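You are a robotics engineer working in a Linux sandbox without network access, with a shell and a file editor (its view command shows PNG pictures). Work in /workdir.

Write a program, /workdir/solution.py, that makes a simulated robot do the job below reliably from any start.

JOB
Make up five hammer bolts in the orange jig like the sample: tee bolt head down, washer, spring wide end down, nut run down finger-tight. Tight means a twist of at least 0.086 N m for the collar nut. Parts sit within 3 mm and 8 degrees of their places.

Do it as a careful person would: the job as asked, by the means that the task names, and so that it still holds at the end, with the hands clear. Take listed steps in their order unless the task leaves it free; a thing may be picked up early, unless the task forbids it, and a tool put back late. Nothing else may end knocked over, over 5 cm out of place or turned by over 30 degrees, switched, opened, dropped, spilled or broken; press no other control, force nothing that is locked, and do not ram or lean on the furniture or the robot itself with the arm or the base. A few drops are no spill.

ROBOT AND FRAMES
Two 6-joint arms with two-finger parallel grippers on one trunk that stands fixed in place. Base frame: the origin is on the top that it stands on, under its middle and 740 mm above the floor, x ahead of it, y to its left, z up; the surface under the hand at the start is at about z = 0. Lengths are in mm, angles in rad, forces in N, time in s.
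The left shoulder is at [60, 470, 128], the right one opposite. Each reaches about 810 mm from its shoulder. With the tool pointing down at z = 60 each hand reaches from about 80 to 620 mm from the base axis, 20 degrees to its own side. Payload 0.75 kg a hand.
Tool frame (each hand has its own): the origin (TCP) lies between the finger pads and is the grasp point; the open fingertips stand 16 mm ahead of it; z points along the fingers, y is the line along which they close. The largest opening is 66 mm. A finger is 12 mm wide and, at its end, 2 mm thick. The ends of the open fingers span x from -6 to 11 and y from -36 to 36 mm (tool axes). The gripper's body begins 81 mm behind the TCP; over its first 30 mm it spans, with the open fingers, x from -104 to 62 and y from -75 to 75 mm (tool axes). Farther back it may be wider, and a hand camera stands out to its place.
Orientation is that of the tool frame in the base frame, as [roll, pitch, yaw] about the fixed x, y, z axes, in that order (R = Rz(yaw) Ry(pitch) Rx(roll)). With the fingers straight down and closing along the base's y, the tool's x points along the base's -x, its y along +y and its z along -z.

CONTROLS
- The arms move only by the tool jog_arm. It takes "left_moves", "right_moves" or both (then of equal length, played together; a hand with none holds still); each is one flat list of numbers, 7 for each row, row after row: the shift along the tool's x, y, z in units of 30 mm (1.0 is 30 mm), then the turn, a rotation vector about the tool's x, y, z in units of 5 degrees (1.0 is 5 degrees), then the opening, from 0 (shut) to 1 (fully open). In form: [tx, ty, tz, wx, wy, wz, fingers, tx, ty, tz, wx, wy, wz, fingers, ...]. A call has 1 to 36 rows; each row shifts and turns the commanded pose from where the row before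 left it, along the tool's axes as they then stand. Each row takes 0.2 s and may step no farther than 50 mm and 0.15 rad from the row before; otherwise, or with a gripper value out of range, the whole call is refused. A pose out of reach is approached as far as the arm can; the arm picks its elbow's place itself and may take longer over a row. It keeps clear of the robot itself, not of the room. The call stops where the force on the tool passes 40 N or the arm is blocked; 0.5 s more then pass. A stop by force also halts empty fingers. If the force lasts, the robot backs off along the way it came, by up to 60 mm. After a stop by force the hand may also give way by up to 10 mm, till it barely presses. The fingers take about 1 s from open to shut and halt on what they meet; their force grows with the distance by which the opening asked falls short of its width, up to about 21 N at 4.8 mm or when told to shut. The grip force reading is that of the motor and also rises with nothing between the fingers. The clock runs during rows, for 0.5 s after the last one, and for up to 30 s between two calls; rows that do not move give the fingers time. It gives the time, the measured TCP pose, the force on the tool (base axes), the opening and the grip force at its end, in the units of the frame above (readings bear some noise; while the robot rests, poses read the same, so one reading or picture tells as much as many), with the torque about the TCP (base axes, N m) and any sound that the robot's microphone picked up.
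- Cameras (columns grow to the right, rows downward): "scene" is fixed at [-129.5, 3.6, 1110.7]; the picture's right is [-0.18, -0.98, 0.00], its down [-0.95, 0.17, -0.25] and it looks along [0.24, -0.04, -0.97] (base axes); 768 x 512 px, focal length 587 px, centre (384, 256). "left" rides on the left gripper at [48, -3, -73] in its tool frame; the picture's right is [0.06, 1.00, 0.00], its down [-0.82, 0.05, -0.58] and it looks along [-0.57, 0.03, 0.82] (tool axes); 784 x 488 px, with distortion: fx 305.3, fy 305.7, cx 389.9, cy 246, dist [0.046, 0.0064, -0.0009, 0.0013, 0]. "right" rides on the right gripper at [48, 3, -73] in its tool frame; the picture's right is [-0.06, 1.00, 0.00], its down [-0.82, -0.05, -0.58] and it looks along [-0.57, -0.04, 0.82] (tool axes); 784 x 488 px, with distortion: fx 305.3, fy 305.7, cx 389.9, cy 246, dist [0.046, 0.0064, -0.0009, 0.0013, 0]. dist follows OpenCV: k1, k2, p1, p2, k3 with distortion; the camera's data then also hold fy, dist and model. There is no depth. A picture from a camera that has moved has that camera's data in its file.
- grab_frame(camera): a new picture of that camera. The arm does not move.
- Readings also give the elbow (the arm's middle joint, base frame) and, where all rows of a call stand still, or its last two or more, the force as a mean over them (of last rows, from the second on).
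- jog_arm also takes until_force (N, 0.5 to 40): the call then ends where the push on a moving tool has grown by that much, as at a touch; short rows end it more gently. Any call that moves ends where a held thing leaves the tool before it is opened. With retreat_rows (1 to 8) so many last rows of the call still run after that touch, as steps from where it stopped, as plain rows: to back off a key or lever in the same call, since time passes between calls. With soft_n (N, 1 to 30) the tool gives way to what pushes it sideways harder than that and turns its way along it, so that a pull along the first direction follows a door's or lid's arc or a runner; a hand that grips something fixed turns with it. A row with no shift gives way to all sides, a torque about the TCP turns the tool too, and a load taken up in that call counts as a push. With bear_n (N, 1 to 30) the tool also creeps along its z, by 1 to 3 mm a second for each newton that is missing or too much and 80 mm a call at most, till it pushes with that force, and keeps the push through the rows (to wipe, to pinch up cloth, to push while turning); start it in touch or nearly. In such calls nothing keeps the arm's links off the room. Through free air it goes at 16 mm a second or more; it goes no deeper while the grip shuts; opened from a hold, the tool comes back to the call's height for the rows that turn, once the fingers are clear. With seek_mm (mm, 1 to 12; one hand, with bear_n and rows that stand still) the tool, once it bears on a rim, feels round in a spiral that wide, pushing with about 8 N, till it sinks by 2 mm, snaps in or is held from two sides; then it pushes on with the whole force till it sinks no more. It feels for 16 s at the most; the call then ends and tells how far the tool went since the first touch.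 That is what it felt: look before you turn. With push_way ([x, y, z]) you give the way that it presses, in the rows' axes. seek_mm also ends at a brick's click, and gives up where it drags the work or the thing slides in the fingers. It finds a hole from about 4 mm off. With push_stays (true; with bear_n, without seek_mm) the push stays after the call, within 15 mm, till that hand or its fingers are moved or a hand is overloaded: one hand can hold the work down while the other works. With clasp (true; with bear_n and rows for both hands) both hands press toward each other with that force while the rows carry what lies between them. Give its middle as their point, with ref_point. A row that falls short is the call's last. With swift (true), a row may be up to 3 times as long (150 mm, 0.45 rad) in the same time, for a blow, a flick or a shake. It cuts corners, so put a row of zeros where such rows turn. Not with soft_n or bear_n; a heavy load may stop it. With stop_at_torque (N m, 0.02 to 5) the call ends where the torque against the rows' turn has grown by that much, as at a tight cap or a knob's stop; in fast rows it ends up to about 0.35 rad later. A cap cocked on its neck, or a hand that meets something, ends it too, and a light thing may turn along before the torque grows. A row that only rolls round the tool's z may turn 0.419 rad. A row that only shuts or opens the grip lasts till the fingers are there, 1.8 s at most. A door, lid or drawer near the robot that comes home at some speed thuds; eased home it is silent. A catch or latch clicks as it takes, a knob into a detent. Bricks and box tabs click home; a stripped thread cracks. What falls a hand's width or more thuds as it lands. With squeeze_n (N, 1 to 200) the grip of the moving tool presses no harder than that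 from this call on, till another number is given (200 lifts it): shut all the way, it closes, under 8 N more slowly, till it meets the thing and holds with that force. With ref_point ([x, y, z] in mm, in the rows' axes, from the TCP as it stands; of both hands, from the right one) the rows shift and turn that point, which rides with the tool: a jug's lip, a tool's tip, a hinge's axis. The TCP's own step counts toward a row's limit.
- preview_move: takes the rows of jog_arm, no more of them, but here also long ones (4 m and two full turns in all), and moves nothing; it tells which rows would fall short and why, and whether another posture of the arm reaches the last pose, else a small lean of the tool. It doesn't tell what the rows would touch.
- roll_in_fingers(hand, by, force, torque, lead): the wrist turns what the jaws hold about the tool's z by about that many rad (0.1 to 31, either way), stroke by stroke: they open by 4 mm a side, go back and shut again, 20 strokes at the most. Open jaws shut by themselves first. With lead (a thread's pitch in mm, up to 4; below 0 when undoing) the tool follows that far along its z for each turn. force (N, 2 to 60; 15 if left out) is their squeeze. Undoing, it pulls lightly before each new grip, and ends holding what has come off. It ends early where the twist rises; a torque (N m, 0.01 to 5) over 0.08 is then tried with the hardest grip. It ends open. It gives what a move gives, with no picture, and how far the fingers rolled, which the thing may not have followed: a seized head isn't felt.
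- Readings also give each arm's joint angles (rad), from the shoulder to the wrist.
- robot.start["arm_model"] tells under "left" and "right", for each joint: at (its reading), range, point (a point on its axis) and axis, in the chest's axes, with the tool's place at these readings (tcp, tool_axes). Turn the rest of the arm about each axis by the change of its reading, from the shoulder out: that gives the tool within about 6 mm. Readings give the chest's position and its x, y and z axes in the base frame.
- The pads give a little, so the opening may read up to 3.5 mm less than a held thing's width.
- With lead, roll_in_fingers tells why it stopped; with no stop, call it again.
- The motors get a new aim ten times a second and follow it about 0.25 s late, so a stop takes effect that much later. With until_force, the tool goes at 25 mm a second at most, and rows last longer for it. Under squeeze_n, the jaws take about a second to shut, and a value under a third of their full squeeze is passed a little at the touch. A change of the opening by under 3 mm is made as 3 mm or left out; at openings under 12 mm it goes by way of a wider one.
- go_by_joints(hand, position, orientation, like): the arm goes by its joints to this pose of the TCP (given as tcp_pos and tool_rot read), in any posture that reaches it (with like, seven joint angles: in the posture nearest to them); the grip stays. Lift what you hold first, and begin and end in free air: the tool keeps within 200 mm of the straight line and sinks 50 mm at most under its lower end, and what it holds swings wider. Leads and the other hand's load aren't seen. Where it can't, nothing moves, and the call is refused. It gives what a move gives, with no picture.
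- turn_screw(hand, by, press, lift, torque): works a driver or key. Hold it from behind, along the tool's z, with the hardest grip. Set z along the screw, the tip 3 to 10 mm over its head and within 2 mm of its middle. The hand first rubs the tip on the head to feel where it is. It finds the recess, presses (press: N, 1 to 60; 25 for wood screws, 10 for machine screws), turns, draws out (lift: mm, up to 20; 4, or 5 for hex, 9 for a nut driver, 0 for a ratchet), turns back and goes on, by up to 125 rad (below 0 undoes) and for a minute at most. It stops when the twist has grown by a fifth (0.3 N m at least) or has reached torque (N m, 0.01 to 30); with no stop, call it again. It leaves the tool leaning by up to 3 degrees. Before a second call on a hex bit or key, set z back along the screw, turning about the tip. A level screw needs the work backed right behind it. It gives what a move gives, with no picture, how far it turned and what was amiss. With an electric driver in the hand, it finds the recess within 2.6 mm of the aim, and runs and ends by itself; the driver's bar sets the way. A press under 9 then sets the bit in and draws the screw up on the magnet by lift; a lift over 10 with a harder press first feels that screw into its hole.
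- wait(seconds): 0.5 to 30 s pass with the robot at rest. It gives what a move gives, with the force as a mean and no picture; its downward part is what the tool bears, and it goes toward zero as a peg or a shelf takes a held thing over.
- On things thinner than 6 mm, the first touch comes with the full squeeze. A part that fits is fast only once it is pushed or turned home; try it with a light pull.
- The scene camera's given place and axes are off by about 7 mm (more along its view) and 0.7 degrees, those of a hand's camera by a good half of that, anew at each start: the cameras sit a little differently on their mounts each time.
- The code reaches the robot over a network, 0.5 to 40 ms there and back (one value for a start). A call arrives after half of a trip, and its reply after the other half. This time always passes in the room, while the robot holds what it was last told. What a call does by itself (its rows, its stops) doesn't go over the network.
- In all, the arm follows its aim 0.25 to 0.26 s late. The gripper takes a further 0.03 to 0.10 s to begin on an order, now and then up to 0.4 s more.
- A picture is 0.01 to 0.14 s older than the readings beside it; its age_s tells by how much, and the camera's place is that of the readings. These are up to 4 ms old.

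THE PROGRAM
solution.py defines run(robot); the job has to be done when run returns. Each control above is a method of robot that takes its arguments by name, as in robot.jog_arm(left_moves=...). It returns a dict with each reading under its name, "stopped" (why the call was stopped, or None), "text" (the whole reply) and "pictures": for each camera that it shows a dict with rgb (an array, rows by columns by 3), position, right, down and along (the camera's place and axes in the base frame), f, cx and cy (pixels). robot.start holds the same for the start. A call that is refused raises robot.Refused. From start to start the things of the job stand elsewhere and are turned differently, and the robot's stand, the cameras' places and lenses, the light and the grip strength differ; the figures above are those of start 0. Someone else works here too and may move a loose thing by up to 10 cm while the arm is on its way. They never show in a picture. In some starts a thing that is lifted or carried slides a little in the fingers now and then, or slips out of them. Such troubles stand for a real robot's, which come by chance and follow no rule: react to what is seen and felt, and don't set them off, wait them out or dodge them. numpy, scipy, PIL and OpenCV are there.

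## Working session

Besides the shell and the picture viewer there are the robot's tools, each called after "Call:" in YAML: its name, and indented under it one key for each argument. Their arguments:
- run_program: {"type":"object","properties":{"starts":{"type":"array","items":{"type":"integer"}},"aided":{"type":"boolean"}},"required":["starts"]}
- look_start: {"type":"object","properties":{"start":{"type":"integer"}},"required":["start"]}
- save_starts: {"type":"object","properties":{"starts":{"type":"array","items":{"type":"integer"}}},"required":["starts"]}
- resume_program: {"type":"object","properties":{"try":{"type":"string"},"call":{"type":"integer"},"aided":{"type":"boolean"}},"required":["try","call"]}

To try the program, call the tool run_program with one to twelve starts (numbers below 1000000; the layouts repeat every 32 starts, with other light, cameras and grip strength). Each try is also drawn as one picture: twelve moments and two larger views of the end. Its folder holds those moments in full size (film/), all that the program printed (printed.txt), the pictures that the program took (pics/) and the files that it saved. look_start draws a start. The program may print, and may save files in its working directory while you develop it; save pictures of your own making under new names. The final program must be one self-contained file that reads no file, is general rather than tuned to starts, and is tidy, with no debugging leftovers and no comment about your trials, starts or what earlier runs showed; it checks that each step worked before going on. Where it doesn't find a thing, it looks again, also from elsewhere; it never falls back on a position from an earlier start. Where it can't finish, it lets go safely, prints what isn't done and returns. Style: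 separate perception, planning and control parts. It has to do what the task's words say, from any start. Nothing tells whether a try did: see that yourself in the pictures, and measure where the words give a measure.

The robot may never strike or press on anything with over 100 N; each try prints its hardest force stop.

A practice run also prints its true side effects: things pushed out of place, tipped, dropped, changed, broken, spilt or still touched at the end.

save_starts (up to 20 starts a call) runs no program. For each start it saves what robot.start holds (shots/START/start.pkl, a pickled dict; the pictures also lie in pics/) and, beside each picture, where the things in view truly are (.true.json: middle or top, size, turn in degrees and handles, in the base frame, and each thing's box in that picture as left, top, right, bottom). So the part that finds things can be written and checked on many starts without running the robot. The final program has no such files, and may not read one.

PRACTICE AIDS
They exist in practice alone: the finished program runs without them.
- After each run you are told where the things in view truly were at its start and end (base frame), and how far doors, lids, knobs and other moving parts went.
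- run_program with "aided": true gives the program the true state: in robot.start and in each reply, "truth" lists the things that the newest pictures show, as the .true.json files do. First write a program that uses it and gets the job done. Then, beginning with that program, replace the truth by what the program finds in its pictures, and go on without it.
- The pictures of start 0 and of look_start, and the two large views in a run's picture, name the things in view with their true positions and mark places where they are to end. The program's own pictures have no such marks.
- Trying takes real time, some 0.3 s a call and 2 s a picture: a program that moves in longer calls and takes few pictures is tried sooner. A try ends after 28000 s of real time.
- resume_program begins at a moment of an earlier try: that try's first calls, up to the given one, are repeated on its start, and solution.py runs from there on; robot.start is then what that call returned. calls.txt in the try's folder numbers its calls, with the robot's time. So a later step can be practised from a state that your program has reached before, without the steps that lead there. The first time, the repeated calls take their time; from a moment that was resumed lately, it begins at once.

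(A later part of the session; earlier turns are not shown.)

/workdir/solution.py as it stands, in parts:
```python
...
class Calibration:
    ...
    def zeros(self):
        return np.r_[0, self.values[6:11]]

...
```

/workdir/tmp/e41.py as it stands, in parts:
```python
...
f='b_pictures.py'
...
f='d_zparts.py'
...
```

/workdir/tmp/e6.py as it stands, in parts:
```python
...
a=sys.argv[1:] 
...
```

Call:
run_program:
  starts: [228,229,230,231,232,233,234,235,236,237,238,239]

```text
start 228: the program ran to its end; ended at 2249 s after 1263 calls; force stops 0; side effects: none; picture: runs/031_start228/film.png
truly, at the start (base frame, mm): tee bolt middle [215.0, 345.0, 32.0], turned -90.0 degrees; wide washer middle [350.0, 345.0, 20.0], turned -90.0 degrees; cone spring middle [127.0, -153.0, 12.0], turned -119.0 degrees; tee bolt middle [215.0, 285.0, 32.0], turned -90.0 degrees; wide washer middle [350.0, 285.0, 20.0], turned -90.0 degrees; cone spring middle [180.0, -310.0, 12.0], turned -45.0 degrees; tee bolt middle [93.0, 145.0, 26.0], turned 125.0 degrees; wide washer middle [350.0, 225.0, 20.0], turned -90.0 degrees; cone spring middle [235.0, -499.0, 12.0], turned 36.0 degrees; tee bolt middle [106.0, 310.0, 26.0], turned 95.0 degrees; wide washer middle [410.0, 315.0, 20.0], turned -90.0 degrees; cone spring middle [294.0, -288.0, 12.0], turned 132.0 degrees; tee bolt middle [275.0, 255.0, 32.0], turned -90.0 degrees; wide washer middle [410.0, 255.0, 20.0], turned -90.0 degrees; cone spring middle [180.0, -368.0, 12.0], turned -179.0 degrees; collar nut middle [343.0, -222.0, 7.0], turned 105.0 degrees
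truly, at the end (base frame, mm): tee bolt middle [310.0, 108.0, 40.0], turned -93.0 degrees; wide washer middle [310.0, 43.0, 27.0], turned -145.0 degrees; cone spring middle [310.0, -19.0, 40.0], turned -141.0 degrees; tee bolt middle [310.0, 44.0, 40.0], turned -93.0 degrees; wide washer middle [310.0, 108.0, 27.0], turned -122.0 degrees; cone spring middle [310.0, -149.0, 40.0], turned -61.0 degrees; tee bolt middle [310.0, -84.0, 40.0], turned 87.0 degrees; wide washer middle [310.0, -149.0, 27.0], turned 98.0 degrees; cone spring middle [310.0, 109.0, 40.0], turned 164.0 degrees; tee bolt middle [310.0, -148.0, 40.0], turned 87.0 degrees; wide washer middle [310.0, -84.0, 27.0], turned -127.0 degrees; cone spring middle [310.0, -85.0, 40.0], turned 164.0 degrees; tee bolt middle [310.0, -20.0, 40.0], turned -93.0 degrees; wide washer middle [310.0, -20.0, 27.0], turned -107.0 degrees; cone spring middle [310.0, 43.0, 40.0], turned -52.0 degrees; collar nut middle [310.0, 44.0, 58.0], turned 102.0 degrees
Setback: a washer slipped out of the fingers.
Setback: a washer slipped out of the fingers.
Setback: the nut is not seen on its bolt.
All five hammer bolts are made up.

start 229: the program ran to its end; ended at 1973 s after 1145 calls; force stops 0; side effects: none; picture: runs/031_start229/film.png
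truly, at the start (base frame, mm): tee bolt middle [165.0, 345.0, 32.0], turned -90.0 degrees; wide washer middle [300.0, 345.0, 20.0], turned -90.0 degrees; cone spring middle [91.0, -128.0, 12.0], turned -59.0 degrees; tee bolt middle [165.0, 285.0, 32.0], turned -90.0 degrees; wide washer middle [300.0, 285.0, 20.0], turned -90.0 degrees; cone spring middle [65.0, -323.0, 12.0], turned -22.0 degrees; tee bolt middle [-12.0, 145.0, 26.0], turned 14.0 degrees; wide washer middle [300.0, 225.0, 20.0], turned -90.0 degrees; cone spring middle [163.0, -376.0, 12.0], turned 64.0 degrees; tee bolt middle [-22.0, 284.0, 26.0], turned -76.0 degrees; wide washer middle [360.0, 315.0, 20.0], turned -90.0 degrees; cone spring middle [211.0, -264.0, 12.0], turned 149.0 degrees; tee bolt middle [225.0, 255.0, 32.0], turned -90.0 degrees; wide washer middle [360.0, 255.0, 20.0], turned -90.0 degrees; cone spring middle [232.0, -344.0, 12.0], turned 170.0 degrees; collar nut middle [301.0, -240.0, 7.0], turned 123.0 degrees
truly, at the end (base frame, mm): tee bolt middle [260.0, -148.0, 40.0], turned -93.0 degrees; wide washer middle [261.0, 43.0, 27.0], turned -137.0 degrees; cone spring middle [260.0, 107.0, 40.0], turned -83.0 degrees; tee bolt middle [260.0, -20.0, 40.0], turned -93.0 degrees; wide washer middle [260.0, 107.0, 27.0], turned -138.0 degrees; cone spring middle [260.0, -148.0, 40.0], turned -56.0 degrees; tee bolt middle [260.0, -84.0, 40.0], turned 87.0 degrees; wide washer middle [260.0, -21.0, 27.0], turned -117.0 degrees; cone spring middle [260.0, 44.0, 40.0], turned 13.0 degrees; tee bolt middle [260.0, 108.0, 40.0], turned -93.0 degrees; wide washer middle [260.0, -84.0, 27.0], turned -123.0 degrees; cone spring middle [260.0, -83.0, 40.0], turned 163.0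 degrees; tee bolt middle [260.0, 44.0, 40.0], turned -93.0 degrees; wide washer middle [260.0, -148.0, 27.0], turned 171.0 degrees; cone spring middle [260.0, -21.0, 40.0], turned -169.0 degrees; collar nut middle [260.0, -84.0, 58.0], turned 109.0 degrees
Setback: a bolt is not where it was seen.
All five hammer bolts are made up.

start 230: the program ran to its end; ended at 2009 s after 1158 calls; force stops 0; side effects: none; picture: runs/031_start230/film.png
truly, at the start (base frame, mm): tee bolt middle [215.0, 345.0, 32.0], turned -90.0 degrees; wide washer middle [350.0, 345.0, 20.0], turned -90.0 degrees; cone spring middle [148.0, -176.0, 12.0], turned -84.0 degrees; tee bolt middle [215.0, 285.0, 32.0], turned -90.0 degrees; wide washer middle [350.0, 285.0, 20.0], turned -90.0 degrees; cone spring middle [171.0, -296.0, 12.0], turned -37.0 degrees; tee bolt middle [215.0, 225.0, 32.0], turned -90.0 degrees; wide washer middle [350.0, 225.0, 20.0], turned -90.0 degrees; cone spring middle [195.0, -372.0, 12.0], turned 20.0 degrees; tee bolt middle [94.0, 319.0, 26.0], turned 129.0 degrees; wide washer middle [410.0, 315.0, 20.0], turned -90.0 degrees; cone spring middle [376.0, -212.0, 12.0], turned 115.0 degrees; tee bolt middle [62.0, 234.0, 26.0], turned -57.0 degrees; wide washer middle [410.0, 255.0, 20.0], turned -90.0 degrees; cone spring middle [297.0, -282.0, 12.0], turned -169.0 degrees; collar nut middle [240.0, -197.0, 7.0], turned 108.0 degrees
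truly, at the end (base frame, mm): tee bolt middle [310.0, 44.0, 40.0], turned -93.0 degrees; wide washer middle [310.0, -19.0, 27.0], turned -135.0 degrees; cone spring middle [310.0, -85.0, 40.0], turned -89.0 degrees; tee bolt middle [310.0, -20.0, 40.0], turned -93.0 degrees; wide washer middle [309.0, 108.0, 27.0], turned -115.0 degrees; cone spring middle [310.0, -148.0, 40.0], turned -50.0 degrees; tee bolt middle [310.0, -84.0, 40.0], turned -93.0 degrees; wide washer middle [310.0, -84.0, 27.0], turned -128.0 degrees; cone spring middle [310.0, 44.0, 40.0], turned 45.0 degrees; tee bolt middle [310.0, -147.0, 40.0], turned 87.0 degrees; wide washer middle [310.0, 44.0, 27.0], turned -142.0 degrees; cone spring middle [310.0, 108.0, 40.0], turned 167.0 degrees; tee bolt middle [310.0, 108.0, 40.0], turned -92.0 degrees; wide washer middle [311.0, -147.0, 27.0], turned 138.0 degrees; cone spring middle [310.0, -20.0, 40.0], turned -144.0 degrees; collar nut middle [310.0, -20.0, 58.0], turned 103.0 degrees
All five hammer bolts are made up.

start 231: the program ran to its end; ended at 2130 s after 1199 calls; force stops 0; side effects: none; picture: runs/031_start231/film.png
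truly, at the start (base frame, mm): tee bolt middle [1.0, 269.0, 26.0], turned 142.0 degrees; wide washer middle [350.0, 345.0, 20.0], turned -90.0 degrees; cone spring middle [120.0, -210.0, 12.0], turned -115.0 degrees; tee bolt middle [215.0, 285.0, 32.0], turned -90.0 degrees; wide washer middle [350.0, 285.0, 20.0], turned -90.0 degrees; cone spring middle [174.0, -301.0, 12.0], turned -16.0 degrees; tee bolt middle [144.0, 104.0, 26.0], turned 66.0 degrees; wide washer middle [350.0, 225.0, 20.0], turned -90.0 degrees; cone spring middle [193.0, -364.0, 12.0], turned 75.0 degrees; tee bolt middle [153.0, 239.0, 26.0], turned 10.0 degrees; wide washer middle [410.0, 315.0, 20.0], turned -90.0 degrees; cone spring middle [234.0, -245.0, 12.0], turned 83.0 degrees; tee bolt middle [275.0, 255.0, 32.0], turned -90.0 degrees; wide washer middle [410.0, 255.0, 20.0], turned -90.0 degrees; cone spring middle [320.0, -398.0, 12.0], turned -138.0 degrees; collar nut middle [409.0, -289.0, 7.0], turned 99.0 degrees
truly, at the end (base frame, mm): tee bolt middle [310.0, -20.0, 40.0], turned 87.0 degrees; wide washer middle [309.0, -21.0, 27.0], turned -126.0 degrees; cone spring middle [309.0, -21.0, 40.0], turned -139.0 degrees; tee bolt middle [310.0, 44.0, 40.0], turned -93.0 degrees; wide washer middle [310.0, 108.0, 27.0], turned -134.0 degrees; cone spring middle [311.0, 44.0, 40.0], turned 12.0 degrees; tee bolt middle [310.0, -148.0, 40.0], turned 87.0 degrees; wide washer middle [310.0, -84.0, 27.0], turned -134.0 degrees; cone spring middle [310.0, -84.0, 40.0], turned 94.0 degrees; tee bolt middle [310.0, 108.0, 40.0], turned 87.0 degrees; wide washer middle [310.0, 44.0, 27.0], turned 164.0 degrees; cone spring middle [309.0, -148.0, 40.0], turned 78.0 degrees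; tee bolt middle [310.0, -84.0, 40.0], turned -93.0 degrees; wide washer middle [309.0, -149.0, 27.0], turned 169.0 degrees; cone spring middle [311.0, 108.0, 40.0], turned -10.0 degrees; collar nut middle [310.0, 108.0, 58.0], turned 163.0 degrees
Setback: the bolt is not seen as it was gripped.
Setback: the washer has gone from between the fingers.
All five hammer bolts are made up.

start 232: the program ran to its end; ended at 2073 s after 1188 calls; force stops 0; side effects: none; picture: runs/031_start232/film.png
truly, at the start (base frame, mm): tee bolt middle [215.0, 345.0, 32.0], turned -90.0 degrees; wide washer middle [350.0, 345.0, 20.0], turned -90.0 degrees; cone spring middle [140.0, -175.0, 12.0], turned -77.0 degrees; tee bolt middle [215.0, 285.0, 32.0], turned -90.0 degrees; wide washer middle [350.0, 285.0, 20.0], turned -90.0 degrees; cone spring middle [145.0, -243.0, 12.0], turned -7.0 degrees; tee bolt middle [215.0, 225.0, 32.0], turned -90.0 degrees; wide washer middle [350.0, 225.0, 20.0], turned -90.0 degrees; cone spring middle [122.0, -326.0, 12.0], turned 59.0 degrees; tee bolt middle [57.0, 339.0, 26.0], turned 48.0 degrees; wide washer middle [410.0, 315.0, 20.0], turned -90.0 degrees; cone spring middle [337.0, -250.0, 12.0], turned 87.0 degrees; wide washer middle [410.0, 255.0, 20.0], turned -90.0 degrees; cone spring middle [397.0, -260.0, 12.0], turned -156.0 degrees; collar nut middle [381.0, -164.0, 7.0], turned 73.0 degrees; collar nut middle [431.0, -320.0, 7.0], turned 97.0 degrees
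truly, at the end (base frame, mm): tee bolt middle [310.0, 44.0, 40.0], turned -93.0 degrees; wide washer middle [310.0, 45.0, 27.0], turned -166.0 degrees; cone spring middle [310.0, -20.0, 40.0], turned -83.0 degrees; tee bolt middle [310.0, -84.0, 40.0], turned 87.0 degrees; wide washer middle [310.0, 107.0, 27.0], turned -132.0 degrees; cone spring middle [310.0, -84.0, 40.0], turned -11.0 degrees; tee bolt middle [310.0, -19.0, 40.0], turned -93.0 degrees; wide washer middle [311.0, -147.0, 27.0], turned -179.0 degrees; cone spring middle [310.0, -148.0, 40.0], turned 57.0 degrees; tee bolt middle [310.0, -147.0, 40.0], turned -93.0 degrees; wide washer middle [310.0, -83.0, 27.0], turned -137.0 degrees; cone spring middle [310.0, 108.0, 40.0], turned 153.0 degrees; tee bolt middle [310.0, 108.0, 40.0], turned -93.0 degrees; wide washer middle [310.0, -19.0, 27.0], turned 167.0 degrees; cone spring middle [310.0, 44.0, 40.0], turned -127.0 degrees; collar nut middle [310.0, 44.0, 58.0], turned 161.0 degrees
All five hammer bolts are made up.

start 233: the program ran to its end; ended at 2229 s after 1260 calls; force stops 0; side effects: none; picture: runs/031_start233/film.png
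truly, at the start (base frame, mm): tee bolt middle [188.0, 406.0, 26.0], turned -15.0 degrees; wide washer middle [350.0, 345.0, 20.0], turned -90.0 degrees; cone spring middle [125.0, -155.0, 12.0], turned -61.0 degrees; tee bolt middle [215.0, 285.0, 32.0], turned -90.0 degrees; wide washer middle [350.0, 285.0, 20.0], turned -90.0 degrees; cone spring middle [137.0, -334.0, 12.0], turned -37.0 degrees; tee bolt middle [215.0, 225.0, 32.0], turned -90.0 degrees; wide washer middle [350.0, 225.0, 20.0], turned -90.0 degrees; cone spring middle [257.0, -425.0, 12.0], turned 26.0 degrees; tee bolt middle [275.0, 315.0, 32.0], turned -90.0 degrees; wide washer middle [410.0, 315.0, 20.0], turned -90.0 degrees; cone spring middle [197.0, -224.0, 12.0], turned 124.0 degrees; tee bolt middle [275.0, 255.0, 32.0], turned -90.0 degrees; wide washer middle [410.0, 255.0, 20.0], turned -90.0 degrees; cone spring middle [323.0, -314.0, 12.0], turned -143.0 degrees; collar nut middle [373.0, -198.0, 7.0], turned -168.0 degrees
truly, at the end (base frame, mm): tee bolt middle [310.0, 44.0, 40.0], turned -93.0 degrees; wide washer middle [309.0, 44.0, 27.0], turned -138.0 degrees; cone spring middle [310.0, 107.0, 40.0], turned 43.0 degrees; tee bolt middle [310.0, -19.0, 40.0], turned 87.0 degrees; wide washer middle [310.0, 108.0, 27.0], turned -131.0 degrees; cone spring middle [310.0, -148.0, 40.0], turned -35.0 degrees; tee bolt middle [310.0, 108.0, 40.0], turned -93.0 degrees; wide washer middle [310.0, -148.0, 27.0], turned -101.0 degrees; cone spring middle [311.0, -20.0, 40.0], turned 72.0 degrees; tee bolt middle [310.0, -84.0, 40.0], turned 88.0 degrees; wide washer middle [310.0, -20.0, 27.0], turned -133.0 degrees; cone spring middle [310.0, -85.0, 40.0], turned 122.0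 degrees; tee bolt middle [310.0, -148.0, 40.0], turned -93.0 degrees; wide washer middle [310.0, -84.0, 27.0], turned -139.0 degrees; cone spring middle [310.0, 44.0, 40.0], turned -103.0 degrees; collar nut middle [310.0, 44.0, 58.0], turned -76.0 degrees
Setback: the washer has gone from between the fingers.
All five hammer bolts are made up.

start 234: the program ran to its end; ended at 2428 s after 1418 calls; force stops 0; side effects: none; picture: runs/031_start234/film.png
truly, at the start (base frame, mm): tee bolt middle [215.0, 445.0, 32.0], turned -90.0 degrees; wide washer middle [350.0, 445.0, 20.0], turned -90.0 degrees; cone spring middle [109.0, -147.0, 12.0], turned -72.0 degrees; tee bolt middle [215.0, 385.0, 32.0], turned -90.0 degrees; wide washer middle [350.0, 385.0, 20.0], turned -90.0 degrees; cone spring middle [178.0, -174.0, 12.0], turned -57.0 degrees; tee bolt middle [69.0, 266.0, 26.0], turned -61.0 degrees; wide washer middle [350.0, 325.0, 20.0], turned -90.0 degrees; cone spring middle [142.0, -292.0, 12.0], turned 30.0 degrees; tee bolt middle [275.0, 415.0, 32.0], turned -90.0 degrees; wide washer middle [410.0, 415.0, 20.0], turned -90.0 degrees; cone spring middle [290.0, -153.0, 12.0], turned 97.0 degrees; tee bolt middle [275.0, 355.0, 32.0], turned -90.0 degrees; wide washer middle [410.0, 355.0, 20.0], turned -90.0 degrees; cone spring middle [219.0, -248.0, 12.0], turned -154.0 degrees; collar nut middle [464.0, -94.0, 7.0], turned 107.0 degrees
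truly, at the end (base frame, mm): tee bolt middle [310.0, -48.0, 40.0], turned 87.0 degrees; wide washer middle [310.0, 208.0, 27.0], turned -148.0 degrees; cone spring middle [309.0, 144.0, 40.0], turned -45.0 degrees; tee bolt middle [310.0, 207.0, 40.0], turned -93.0 degrees; wide washer middle [309.0, 143.0, 27.0], turned -123.0 degrees; cone spring middle [310.0, 15.0, 40.0], turned -77.0 degrees; tee bolt middle [310.0, 15.0, 40.0], turned -93.0 degrees; wide washer middle [309.0, 15.0, 27.0], turned -137.0 degrees; cone spring middle [311.0, -48.0, 40.0], turned 15.0 degrees; tee bolt middle [310.0, 79.0, 40.0], turned -93.0 degrees; wide washer middle [311.0, 79.0, 27.0], turned -133.0 degrees; cone spring middle [310.0, 208.0, 40.0], turned 53.0 degrees; tee bolt middle [310.0, 143.0, 40.0], turned -93.0 degrees; wide washer middle [310.0, -48.0, 27.0], turned -126.0 degrees; cone spring middle [311.0, 78.0, 40.0], turned -109.0 degrees; collar nut middle [310.0, 207.0, 58.0], turned 104.0 degrees
Setback: the hand does not get down to a bolt.
Setback: the bolt has slid in the fingers.
Setback: a bolt is not where it was seen.
Setback: the spring has gone from between the fingers.
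All five hammer bolts are made up.

start 235: the program ran to its end; ended at 2611 s after 1345 calls; force stops 0; side effects: none; picture: runs/031_start235/film.png
truly, at the start (base frame, mm): tee bolt middle [115.0, 345.0, 32.0], turned -90.0 degrees; wide washer middle [250.0, 345.0, 20.0], turned -90.0 degrees; cone spring middle [90.0, -258.0, 12.0], turned -64.0 degrees; tee bolt middle [115.0, 285.0, 32.0], turned -90.0 degrees; wide washer middle [250.0, 285.0, 20.0], turned -90.0 degrees; cone spring middle [115.0, -320.0, 12.0], turned -20.0 degrees; tee bolt middle [115.0, 225.0, 32.0], turned -90.0 degrees; wide washer middle [250.0, 225.0, 20.0], turned -90.0 degrees; cone spring middle [202.0, -429.0, 12.0], turned 44.0 degrees; tee bolt middle [175.0, 315.0, 32.0], turned -90.0 degrees; wide washer middle [310.0, 315.0, 20.0], turned -90.0 degrees; cone spring middle [241.0, -328.0, 12.0], turned 131.0 degrees; tee bolt middle [175.0, 255.0, 32.0], turned -90.0 degrees; wide washer middle [310.0, 255.0, 20.0], turned -90.0 degrees; cone spring middle [173.0, -335.0, 12.0], turned 170.0 degrees; collar nut middle [164.0, -226.0, 7.0], turned 69.0 degrees
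truly, at the end (base frame, mm): tee bolt middle [210.0, -147.0, 40.0], turned 87.0 degrees; wide washer middle [210.0, 44.0, 27.0], turned 12.0 degrees; cone spring middle [210.0, -20.0, 40.0], turned -104.0 degrees; tee bolt middle [210.0, 107.0, 40.0], turned -93.0 degrees; wide washer middle [210.0, 108.0, 27.0], turned -107.0 degrees; cone spring middle [210.0, -84.0, 40.0], turned -45.0 degrees; tee bolt middle [210.0, -84.0, 40.0], turned 87.0 degrees; wide washer middle [209.0, -148.0, 27.0], turned 113.0 degrees; cone spring middle [211.0, 44.0, 40.0], turned 104.0 degrees; tee bolt middle [210.0, 44.0, 40.0], turned -93.0 degrees; wide washer middle [210.0, -20.0, 27.0], turned -133.0 degrees; cone spring middle [211.0, 107.0, 40.0], turned -175.0 degrees; tee bolt middle [210.0, -20.0, 40.0], turned -93.0 degrees; wide washer middle [210.0, -84.0, 27.0], turned -133.0 degrees; cone spring middle [210.0, -147.0, 40.0], turned 180.0 degrees; collar nut middle [210.0, -84.0, 58.0], turned 47.0 degrees
Setback: a bolt is not where it was seen.
Setback: a bolt is not where it was seen.
Setback: the hand does not get down to a bolt.
Setback: the hand does not get down to a bolt.
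Setback: the washer is not seen in its seat.
All five hammer bolts are made up.

start 236: the program ran to its end; ended at 1945 s after 1119 calls; force stops 0; side effects: none; picture: runs/031_start236/film.png
truly, at the start (base frame, mm): tee bolt middle [165.0, 345.0, 32.0], turned -90.0 degrees; wide washer middle [300.0, 345.0, 20.0], turned -90.0 degrees; cone spring middle [68.0, -184.0, 12.0], turned -84.0 degrees; tee bolt middle [165.0, 285.0, 32.0], turned -90.0 degrees; wide washer middle [300.0, 285.0, 20.0], turned -90.0 degrees; cone spring middle [288.0, -370.0, 12.0], turned -16.0 degrees; tee bolt middle [165.0, 225.0, 32.0], turned -90.0 degrees; wide washer middle [300.0, 225.0, 20.0], turned -90.0 degrees; cone spring middle [166.0, -297.0, 12.0], turned 22.0 degrees; tee bolt middle [225.0, 315.0, 32.0], turned -90.0 degrees; wide washer middle [360.0, 315.0, 20.0], turned -90.0 degrees; cone spring middle [293.0, -244.0, 12.0], turned 116.0 degrees; tee bolt middle [225.0, 255.0, 32.0], turned -90.0 degrees; wide washer middle [360.0, 255.0, 20.0], turned -90.0 degrees; cone spring middle [106.0, -264.0, 12.0], turned 180.0 degrees; collar nut middle [192.0, -148.0, 7.0], turned 88.0 degrees
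truly, at the end (base frame, mm): tee bolt middle [260.0, -148.0, 40.0], turned -93.0 degrees; wide washer middle [260.0, 108.0, 27.0], turned -137.0 degrees; cone spring middle [260.0, -83.0, 40.0], turned -115.0 degrees; tee bolt middle [260.0, 108.0, 40.0], turned -93.0 degrees; wide washer middle [260.0, 43.0, 27.0], turned -103.0 degrees; cone spring middle [260.0, 44.0, 40.0], turned 22.0 degrees; tee bolt middle [260.0, 44.0, 40.0], turned -93.0 degrees; wide washer middle [259.0, -20.0, 27.0], turned -135.0 degrees; cone spring middle [260.0, -20.0, 40.0], turned 23.0 degrees; tee bolt middle [260.0, -19.0, 40.0], turned -93.0 degrees; wide washer middle [260.0, -83.0, 27.0], turned -99.0 degrees; cone spring middle [260.0, 108.0, 40.0], turned 120.0 degrees; tee bolt middle [260.0, -84.0, 40.0], turned 87.0 degrees; wide washer middle [260.0, -148.0, 27.0], turned 133.0 degrees; cone spring middle [261.0, -148.0, 40.0], turned 148.0 degrees; collar nut middle [260.0, -148.0, 58.0], turned 103.0 degrees
All five hammer bolts are made up.

start 237: the program ran to its end; ended at 2040 s after 1140 calls; force stops 0; side effects: none; picture: runs/031_start237/film.png
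truly, at the start (base frame, mm): tee bolt middle [215.0, 445.0, 32.0], turned -90.0 degrees; wide washer middle [350.0, 445.0, 20.0], turned -90.0 degrees; cone spring middle [102.0, -48.0, 12.0], turned -89.0 degrees; tee bolt middle [215.0, 385.0, 32.0], turned -90.0 degrees; wide washer middle [350.0, 385.0, 20.0], turned -90.0 degrees; cone spring middle [156.0, -171.0, 12.0], turned -11.0 degrees; tee bolt middle [215.0, 325.0, 32.0], turned -90.0 degrees; wide washer middle [350.0, 325.0, 20.0], turned -90.0 degrees; cone spring middle [128.0, -252.0, 12.0], turned 34.0 degrees; tee bolt middle [275.0, 415.0, 32.0], turned -90.0 degrees; wide washer middle [410.0, 415.0, 20.0], turned -90.0 degrees; cone spring middle [387.0, -117.0, 12.0], turned 99.0 degrees; tee bolt middle [30.0, 222.0, 26.0], turned 31.0 degrees; wide washer middle [410.0, 355.0, 20.0], turned -90.0 degrees; cone spring middle [274.0, -222.0, 12.0], turned -141.0 degrees; collar nut middle [206.0, -84.0, 7.0], turned 112.0 degrees
truly, at the end (base frame, mm): tee bolt middle [310.0, 80.0, 40.0], turned -93.0 degrees; wide washer middle [310.0, 207.0, 27.0], turned -158.0 degrees; cone spring middle [310.0, 207.0, 40.0], turned 13.0 degrees; tee bolt middle [310.0, 144.0, 40.0], turned -93.0 degrees; wide washer middle [310.0, 144.0, 27.0], turned -148.0 degrees; cone spring middle [310.0, 16.0, 40.0], turned -13.0 degrees; tee bolt middle [310.0, 16.0, 40.0], turned -93.0 degrees; wide washer middle [310.0, 16.0, 27.0], turned -131.0 degrees; cone spring middle [310.0, -49.0, 40.0], turned 6.0 degrees; tee bolt middle [310.0, 208.0, 40.0], turned -93.0 degrees; wide washer middle [310.0, 80.0, 27.0], turned -161.0 degrees; cone spring middle [309.0, 145.0, 40.0], turned 156.0 degrees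; tee bolt middle [310.0, -48.0, 40.0], turned -93.0 degrees; wide washer middle [310.0, -48.0, 27.0], turned -134.0 degrees; cone spring middle [311.0, 80.0, 40.0], turned -144.0 degrees; collar nut middle [310.0, -48.0, 58.0], turned 105.0 degrees
Setback: a spring is not where it was seen.
Setback: the left arm finds no clear way.
All five hammer bolts are made up.

start 238: the program ran to its end; ended at 2119 s after 1190 calls; force stops 0; side effects: none; picture: runs/031_start238/film.png
truly, at the start (base frame, mm): tee bolt middle [62.0, 264.0, 26.0], turned 80.0 degrees; wide washer middle [350.0, 345.0, 20.0], turned -90.0 degrees; cone spring middle [151.0, -149.0, 12.0], turned -127.0 degrees; tee bolt middle [215.0, 285.0, 32.0], turned -90.0 degrees; wide washer middle [350.0, 285.0, 20.0], turned -90.0 degrees; cone spring middle [341.0, -237.0, 12.0], turned 9.0 degrees; tee bolt middle [215.0, 225.0, 32.0], turned -90.0 degrees; wide washer middle [350.0, 225.0, 20.0], turned -90.0 degrees; cone spring middle [126.0, -260.0, 12.0], turned 78.0 degrees; tee bolt middle [275.0, 315.0, 32.0], turned -90.0 degrees; wide washer middle [410.0, 315.0, 20.0], turned -90.0 degrees; cone spring middle [236.0, -245.0, 12.0], turned 97.0 degrees; tee bolt middle [9.0, 134.0, 26.0], turned -116.0 degrees; wide washer middle [410.0, 255.0, 20.0], turned -90.0 degrees; cone spring middle [333.0, -400.0, 12.0], turned -171.0 degrees; collar nut middle [422.0, -128.0, 7.0], turned 92.0 degrees
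truly, at the end (base frame, mm): tee bolt middle [310.0, 108.0, 40.0], turned 87.0 degrees; wide washer middle [310.0, 44.0, 27.0], turned -140.0 degrees; cone spring middle [311.0, -85.0, 40.0], turned -140.0 degrees; tee bolt middle [310.0, -148.0, 40.0], turned -92.0 degrees; wide washer middle [310.0, 108.0, 27.0], turned -128.0 degrees; cone spring middle [310.0, 109.0, 40.0], turned 53.0 degrees; tee bolt middle [310.0, 44.0, 40.0], turned -93.0 degrees; wide washer middle [311.0, -147.0, 27.0], turned 170.0 degrees; cone spring middle [310.0, -148.0, 40.0], turned 56.0 degrees; tee bolt middle [310.0, -20.0, 40.0], turned -93.0 degrees; wide washer middle [310.0, -20.0, 27.0], turned -126.0 degrees; cone spring middle [311.0, -20.0, 40.0], turned 106.0 degrees; tee bolt middle [310.0, -84.0, 40.0], turned 87.0 degrees; wide washer middle [310.0, -84.0, 27.0], turned -111.0 degrees; cone spring middle [310.0, 43.0, 40.0], turned -117.0 degrees; collar nut middle [310.0, -148.0, 58.0], turned -74.0 degrees
Setback: the fingers did not close on the nut.
All five hammer bolts are made up.

start 239: the program ran to its end; ended at 1992 s after 1148 calls; force stops 0; side effects: none; picture: runs/031_start239/film.png
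truly, at the start (base frame, mm): tee bolt middle [265.0, 417.0, 26.0], turned -22.0 degrees; wide washer middle [350.0, 345.0, 20.0], turned -90.0 degrees; cone spring middle [120.0, -260.0, 12.0], turned -54.0 degrees; tee bolt middle [215.0, 285.0, 32.0], turned -90.0 degrees; wide washer middle [350.0, 285.0, 20.0], turned -90.0 degrees; cone spring middle [208.0, -218.0, 12.0], turned 8.0 degrees; tee bolt middle [215.0, 225.0, 32.0], turned -90.0 degrees; wide washer middle [350.0, 225.0, 20.0], turned -90.0 degrees; cone spring middle [189.0, -315.0, 12.0], turned 61.0 degrees; tee bolt middle [275.0, 315.0, 32.0], turned -90.0 degrees; wide washer middle [410.0, 315.0, 20.0], turned -90.0 degrees; cone spring middle [395.0, -194.0, 12.0], turned 91.0 degrees; tee bolt middle [275.0, 255.0, 32.0], turned -90.0 degrees; wide washer middle [410.0, 255.0, 20.0], turned -90.0 degrees; cone spring middle [271.0, -231.0, 12.0], turned -171.0 degrees; collar nut middle [459.0, -264.0, 7.0], turned 96.0 degrees
truly, at the end (base frame, mm): tee bolt middle [310.0, -148.0, 40.0], turned -93.0 degrees; wide washer middle [310.0, 43.0, 27.0], turned -136.0 degrees; cone spring middle [310.0, -84.0, 40.0], turned -66.0 degrees; tee bolt middle [310.0, 109.0, 40.0], turned -93.0 degrees; wide washer middle [309.0, 108.0, 27.0], turned -124.0 degrees; cone spring middle [309.0, 43.0, 40.0], turned 35.0 degrees; tee bolt middle [310.0, 44.0, 40.0], turned -93.0 degrees; wide washer middle [311.0, -20.0, 27.0], turned -108.0 degrees; cone spring middle [310.0, -149.0, 40.0], turned 64.0 degrees; tee bolt middle [310.0, -84.0, 40.0], turned -93.0 degrees; wide washer middle [310.0, -148.0, 27.0], turned 157.0 degrees; cone spring middle [310.0, 108.0, 40.0], turned 160.0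 degrees; tee bolt middle [310.0, -20.0, 40.0], turned -93.0 degrees; wide washer middle [310.0, -84.0, 27.0], turned -153.0 degrees; cone spring middle [310.0, -20.0, 40.0], turned -173.0 degrees; collar nut middle [310.0, 44.0, 58.0], turned 168.0 degrees
All five hammer bolts are made up.
```

```bash
cd /workdir && cmp solution.py tmp/final_031.py && cat > dev/closing.py <<'EOF'
"""closing.py <run prefix> : the last five hand-camera pictures of each try, cropped round the stack"""
import sys,glob,cv2,numpy as np,json
rows=[]
for d in sorted(glob.glob(f'/workdir/runs/{sys.argv[1]}*')):
    fs=sorted(glob.glob(d+'/pics/*_left.png')+glob.glob(d+'/pics/*_right.png'),key=lambda f:int(f.split('/')[-1].split('_')[0]))[-5:]
    ims=[cv2.imread(f)[110:270,325:455] for f in fs]
    r=np.hstack(ims).copy(); cv2.putText(r,d.split('start')[-1],(2,14),0,0.5,(255,255,255),2); rows.append(r)
while len(rows)%2: rows.append(rows[0]*0)
cv2.imwrite('/workdir/tmp/a.png',np.vstack([np.hstack([a,np.zeros((160,10,3),np.uint8),b]) for a,b in zip(rows[::2],rows[1::2])]))
EOF
python3 dev/closing.py 031; ls runs/031_start228/pics | tail -12
```

```text
961_right.json
961_right.png
967_right.json
967_right.png
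975_right.json
975_right.png
983_right.json
983_right.png
991_right.json
991_right.png
998_right.json
998_right.png
```

View /workdir/tmp/a.png

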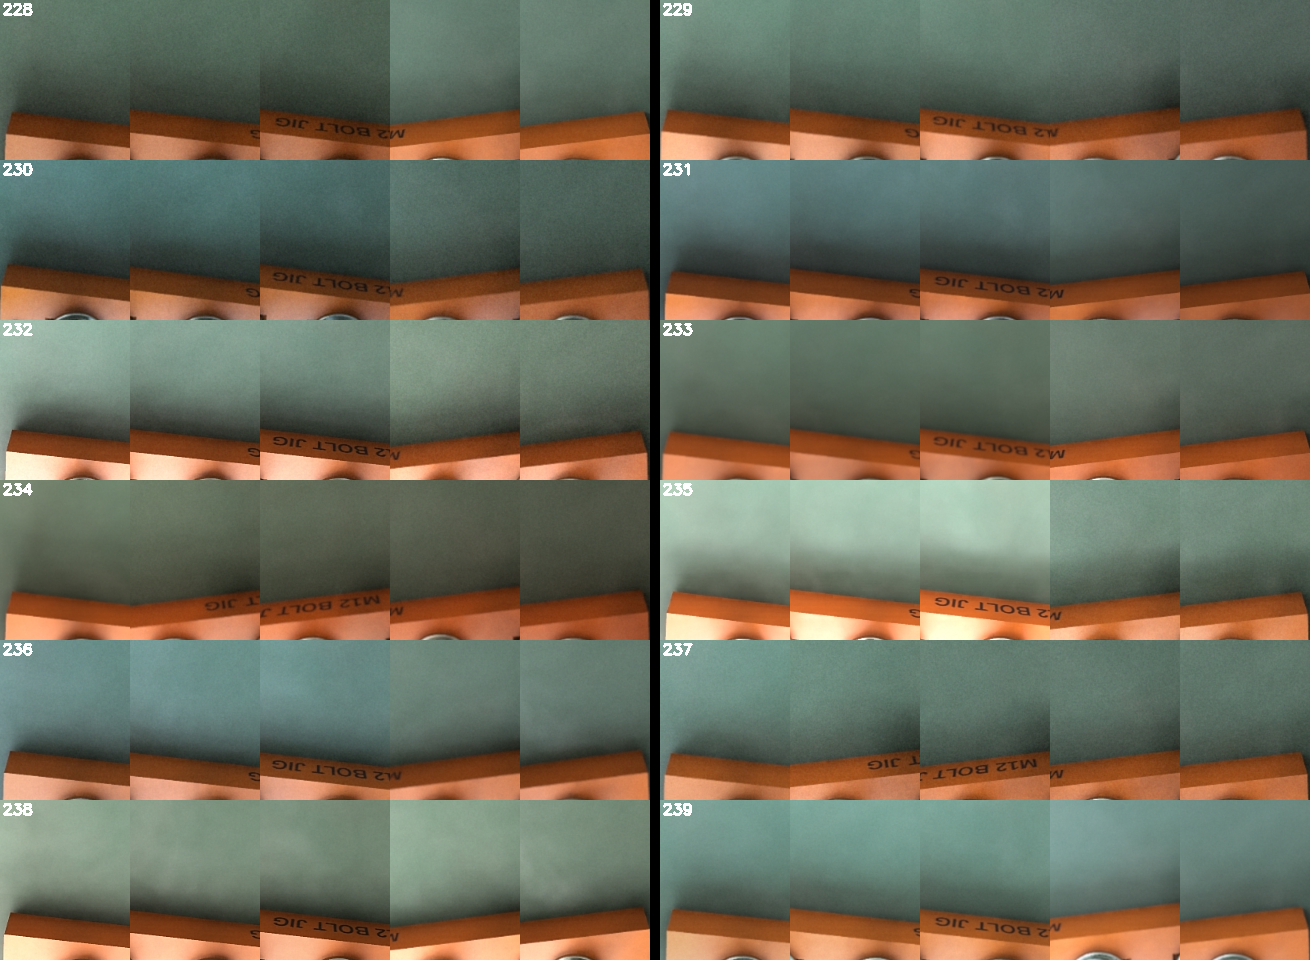

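```bash
cd /workdir && cmp solution.py tmp/final_031.py && wc -l solution.py && cat dev/closing.py && ls
```

```text
2608 solution.py
"""closing.py <run prefix> : the last five hand-camera pictures of each try, cropped round the stack"""
import sys,glob,cv2,numpy as np,json
rows=[]
for d in sorted(glob.glob(f'/workdir/runs/{sys.argv[1]}*')):
    fs=sorted(glob.glob(d+'/pics/*_left.png')+glob.glob(d+'/pics/*_right.png'),key=lambda f:int(f.split('/')[-1].split('_')[0]))[-5:]
    ims=[cv2.imread(f)[110:270,325:455] for f in fs]
    r=np.hstack(ims).copy(); cv2.putText(r,d.split('start')[-1],(2,14),0,0.5,(255,255,255),2); rows.append(r)
while len(rows)%2: rows.append(rows[0]*0)
cv2.imwrite('/workdir/tmp/a.png',np.vstack([np.hstack([a,np.zeros((160,10,3),np.uint8),b]) for a,b in zip(rows[::2],rows[1::2])]))
build.py
dev
pics
runs
shots
solution.py
src
start0
tmp
```

```bash
cd /workdir && sed -i 's/\[110:270,325:455\]/[250:410,325:455]/' dev/closing.py && python3 dev/closing.py 031
```

```text
(no output)
```

View /workdir/tmp/a.png

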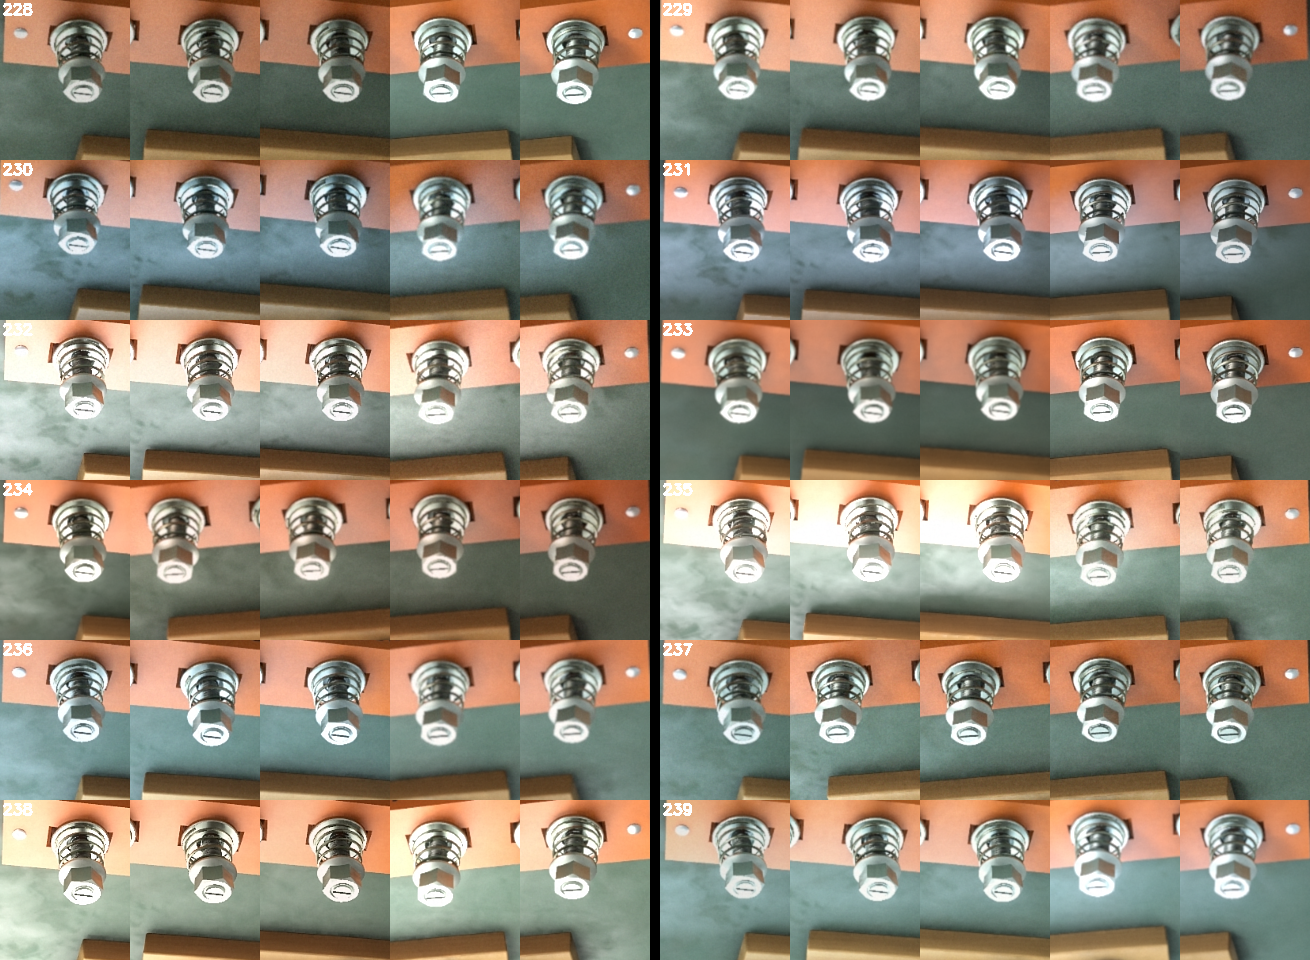

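```bash
cd /workdir && d=$(ls -d runs/031*237*); ls $d; cat $d/printed.txt; head -c 1500 $d/calls.txt; echo; wc -l $d/calls.txt; grep -n "no clear way" -B25 -A6 solution.py | head -120
```

```text
calls.txt
film
film.png
pics
printed.txt
solution.py
Setback: a spring is not where it was seen.
Setback: the left arm finds no clear way.
All five hammer bolts are made up.
1 0.8 s go_by_joints
2 2.5 s jog_arm
3 3.3 s go_by_joints
4 9.7 s jog_arm
5 9.8 s grab_frame
6 10.6 s go_by_joints
7 15.2 s jog_arm
8 15.2 s grab_frame
9 17.0 s go_by_joints
10 18.9 s jog_arm
11 19.0 s grab_frame
12 20.2 s go_by_joints
13 22.9 s jog_arm
14 23.0 s grab_frame
15 24.3 s go_by_joints
16 29.7 s jog_arm
17 29.7 s grab_frame
18 31.0 s go_by_joints
19 36.8 s jog_arm
20 36.8 s grab_frame
21 38.0 s go_by_joints
22 42.8 s jog_arm
23 42.8 s grab_frame
24 44.1 s go_by_joints
25 48.9 s jog_arm
26 48.9 s grab_frame
27 50.2 s go_by_joints
28 54.7 s jog_arm
29 54.8 s grab_frame
30 56.1 s go_by_joints
31 59.9 s jog_arm
32 59.9 s grab_frame
33 61.1 s go_by_joints
34 67.5 s jog_arm
35 67.5 s grab_frame
36 68.8 s go_by_joints
37 76.7 s jog_arm
38 79.8 s jog_arm
39 79.8 s grab_frame
40 81.3 s go_by_joints
41 86.1 s jog_arm
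42 86.8 s go_by_joints
43 92.8 s jog_arm
44 92.9 s grab_frame
45 94.6 s go_by_joints
46 97.4 s jog_arm
47 97.4 s grab_frame
48 98.8 s go_by_joints
49 101.5 s jog_arm
50 101.6 s grab_frame
51 102.7 s go_by_joints
52 107.5 s jog_arm
53 107.5 s grab_frame
54 109.0 s go_by_joints
55 113.8 s jog_arm
56 113.8 s grab_frame
57 115.0 s go_by_joints
58 119.0 s jog_arm
59 119.1 s grab_frame
60 120.3 s go_by_joints
61 124.9 s jog_arm
62 124.9 s grab_frame
63 126.1 s go_by_joints
64 130.3 s jog_arm
65 130.3 s grab_frame
66 131.6 s go_by_joints
67 135.4 s jog_arm
68 135.4 s grab_frame
69 136.6 s go_by_joints
70 143.2 s jog_arm
71 143.2 s grab_frame
72 144.4 s go_by_joints
73 
1140 runs/031_start237/calls.txt
1831-            ways[-1] = np.clip((path[-1] - path[-3]) / 7e-4, -1, 1)
1832-        sags, bands = np.swapaxes([self.friction(joints) for joints in path], 0, 1)
1833-        commands = [self.chain.pose(aim) for aim in path - sags + ways * bands]
1834-        commands += [commands[-1], self.aim_for(path[-1])] if free else []
1835-        stop = self.jog(commands, **options)
1836-        self.check_grip()
1837-        if free and not stop:
1838-            learnt = self.trim + 0.3 * np.clip(self.joints - path[-1], -0.01, 0.01)
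1839-            self.trim = np.clip(learnt, -self.MOST_TRIM, self.MOST_TRIM)
1840-        return stop
1841-
1842-    def go(self, pose, pace=12, **options):
1843-        """Moves the short way to a pose nearby."""
1844-        path = joint_path(self.model, self.joints, pose, pace)
1845-        if path is None:
1846-            raise Setback(f"a pose is beyond the {self.side} arm's reach")
1847-        return self.follow(path, **options)
1848-
1849-    def travel(self, pose, blocks):
1850-        """Moves to a pose through free air, past the obstacles; takes a higher way if it is stopped."""
1851-        space, balls = Space(self.model, blocks), hand_balls(max(self.gap, self.opening), self.held)
1852-        for heights in (TRAVEL_HEIGHTS, TRAVEL_HEIGHTS[4:]):
1853-            self.restart()
1854-            path = space.route(self.joints, pose, balls, 20 if self.held else 28, heights)
1855-            if path is None:
1856:                raise Setback(f"the {self.side} arm finds no clear way")
1857-            stop = self.follow(path)
1858-            if self.distance(pose) < 12:
1859-                return self.restart() if stop else None
1860-        raise Setback(f"the {self.side} arm was stopped on its way")
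1861-
1862-    def settle(self, pose, across=0.6, upright=1.0, tries=6):
```

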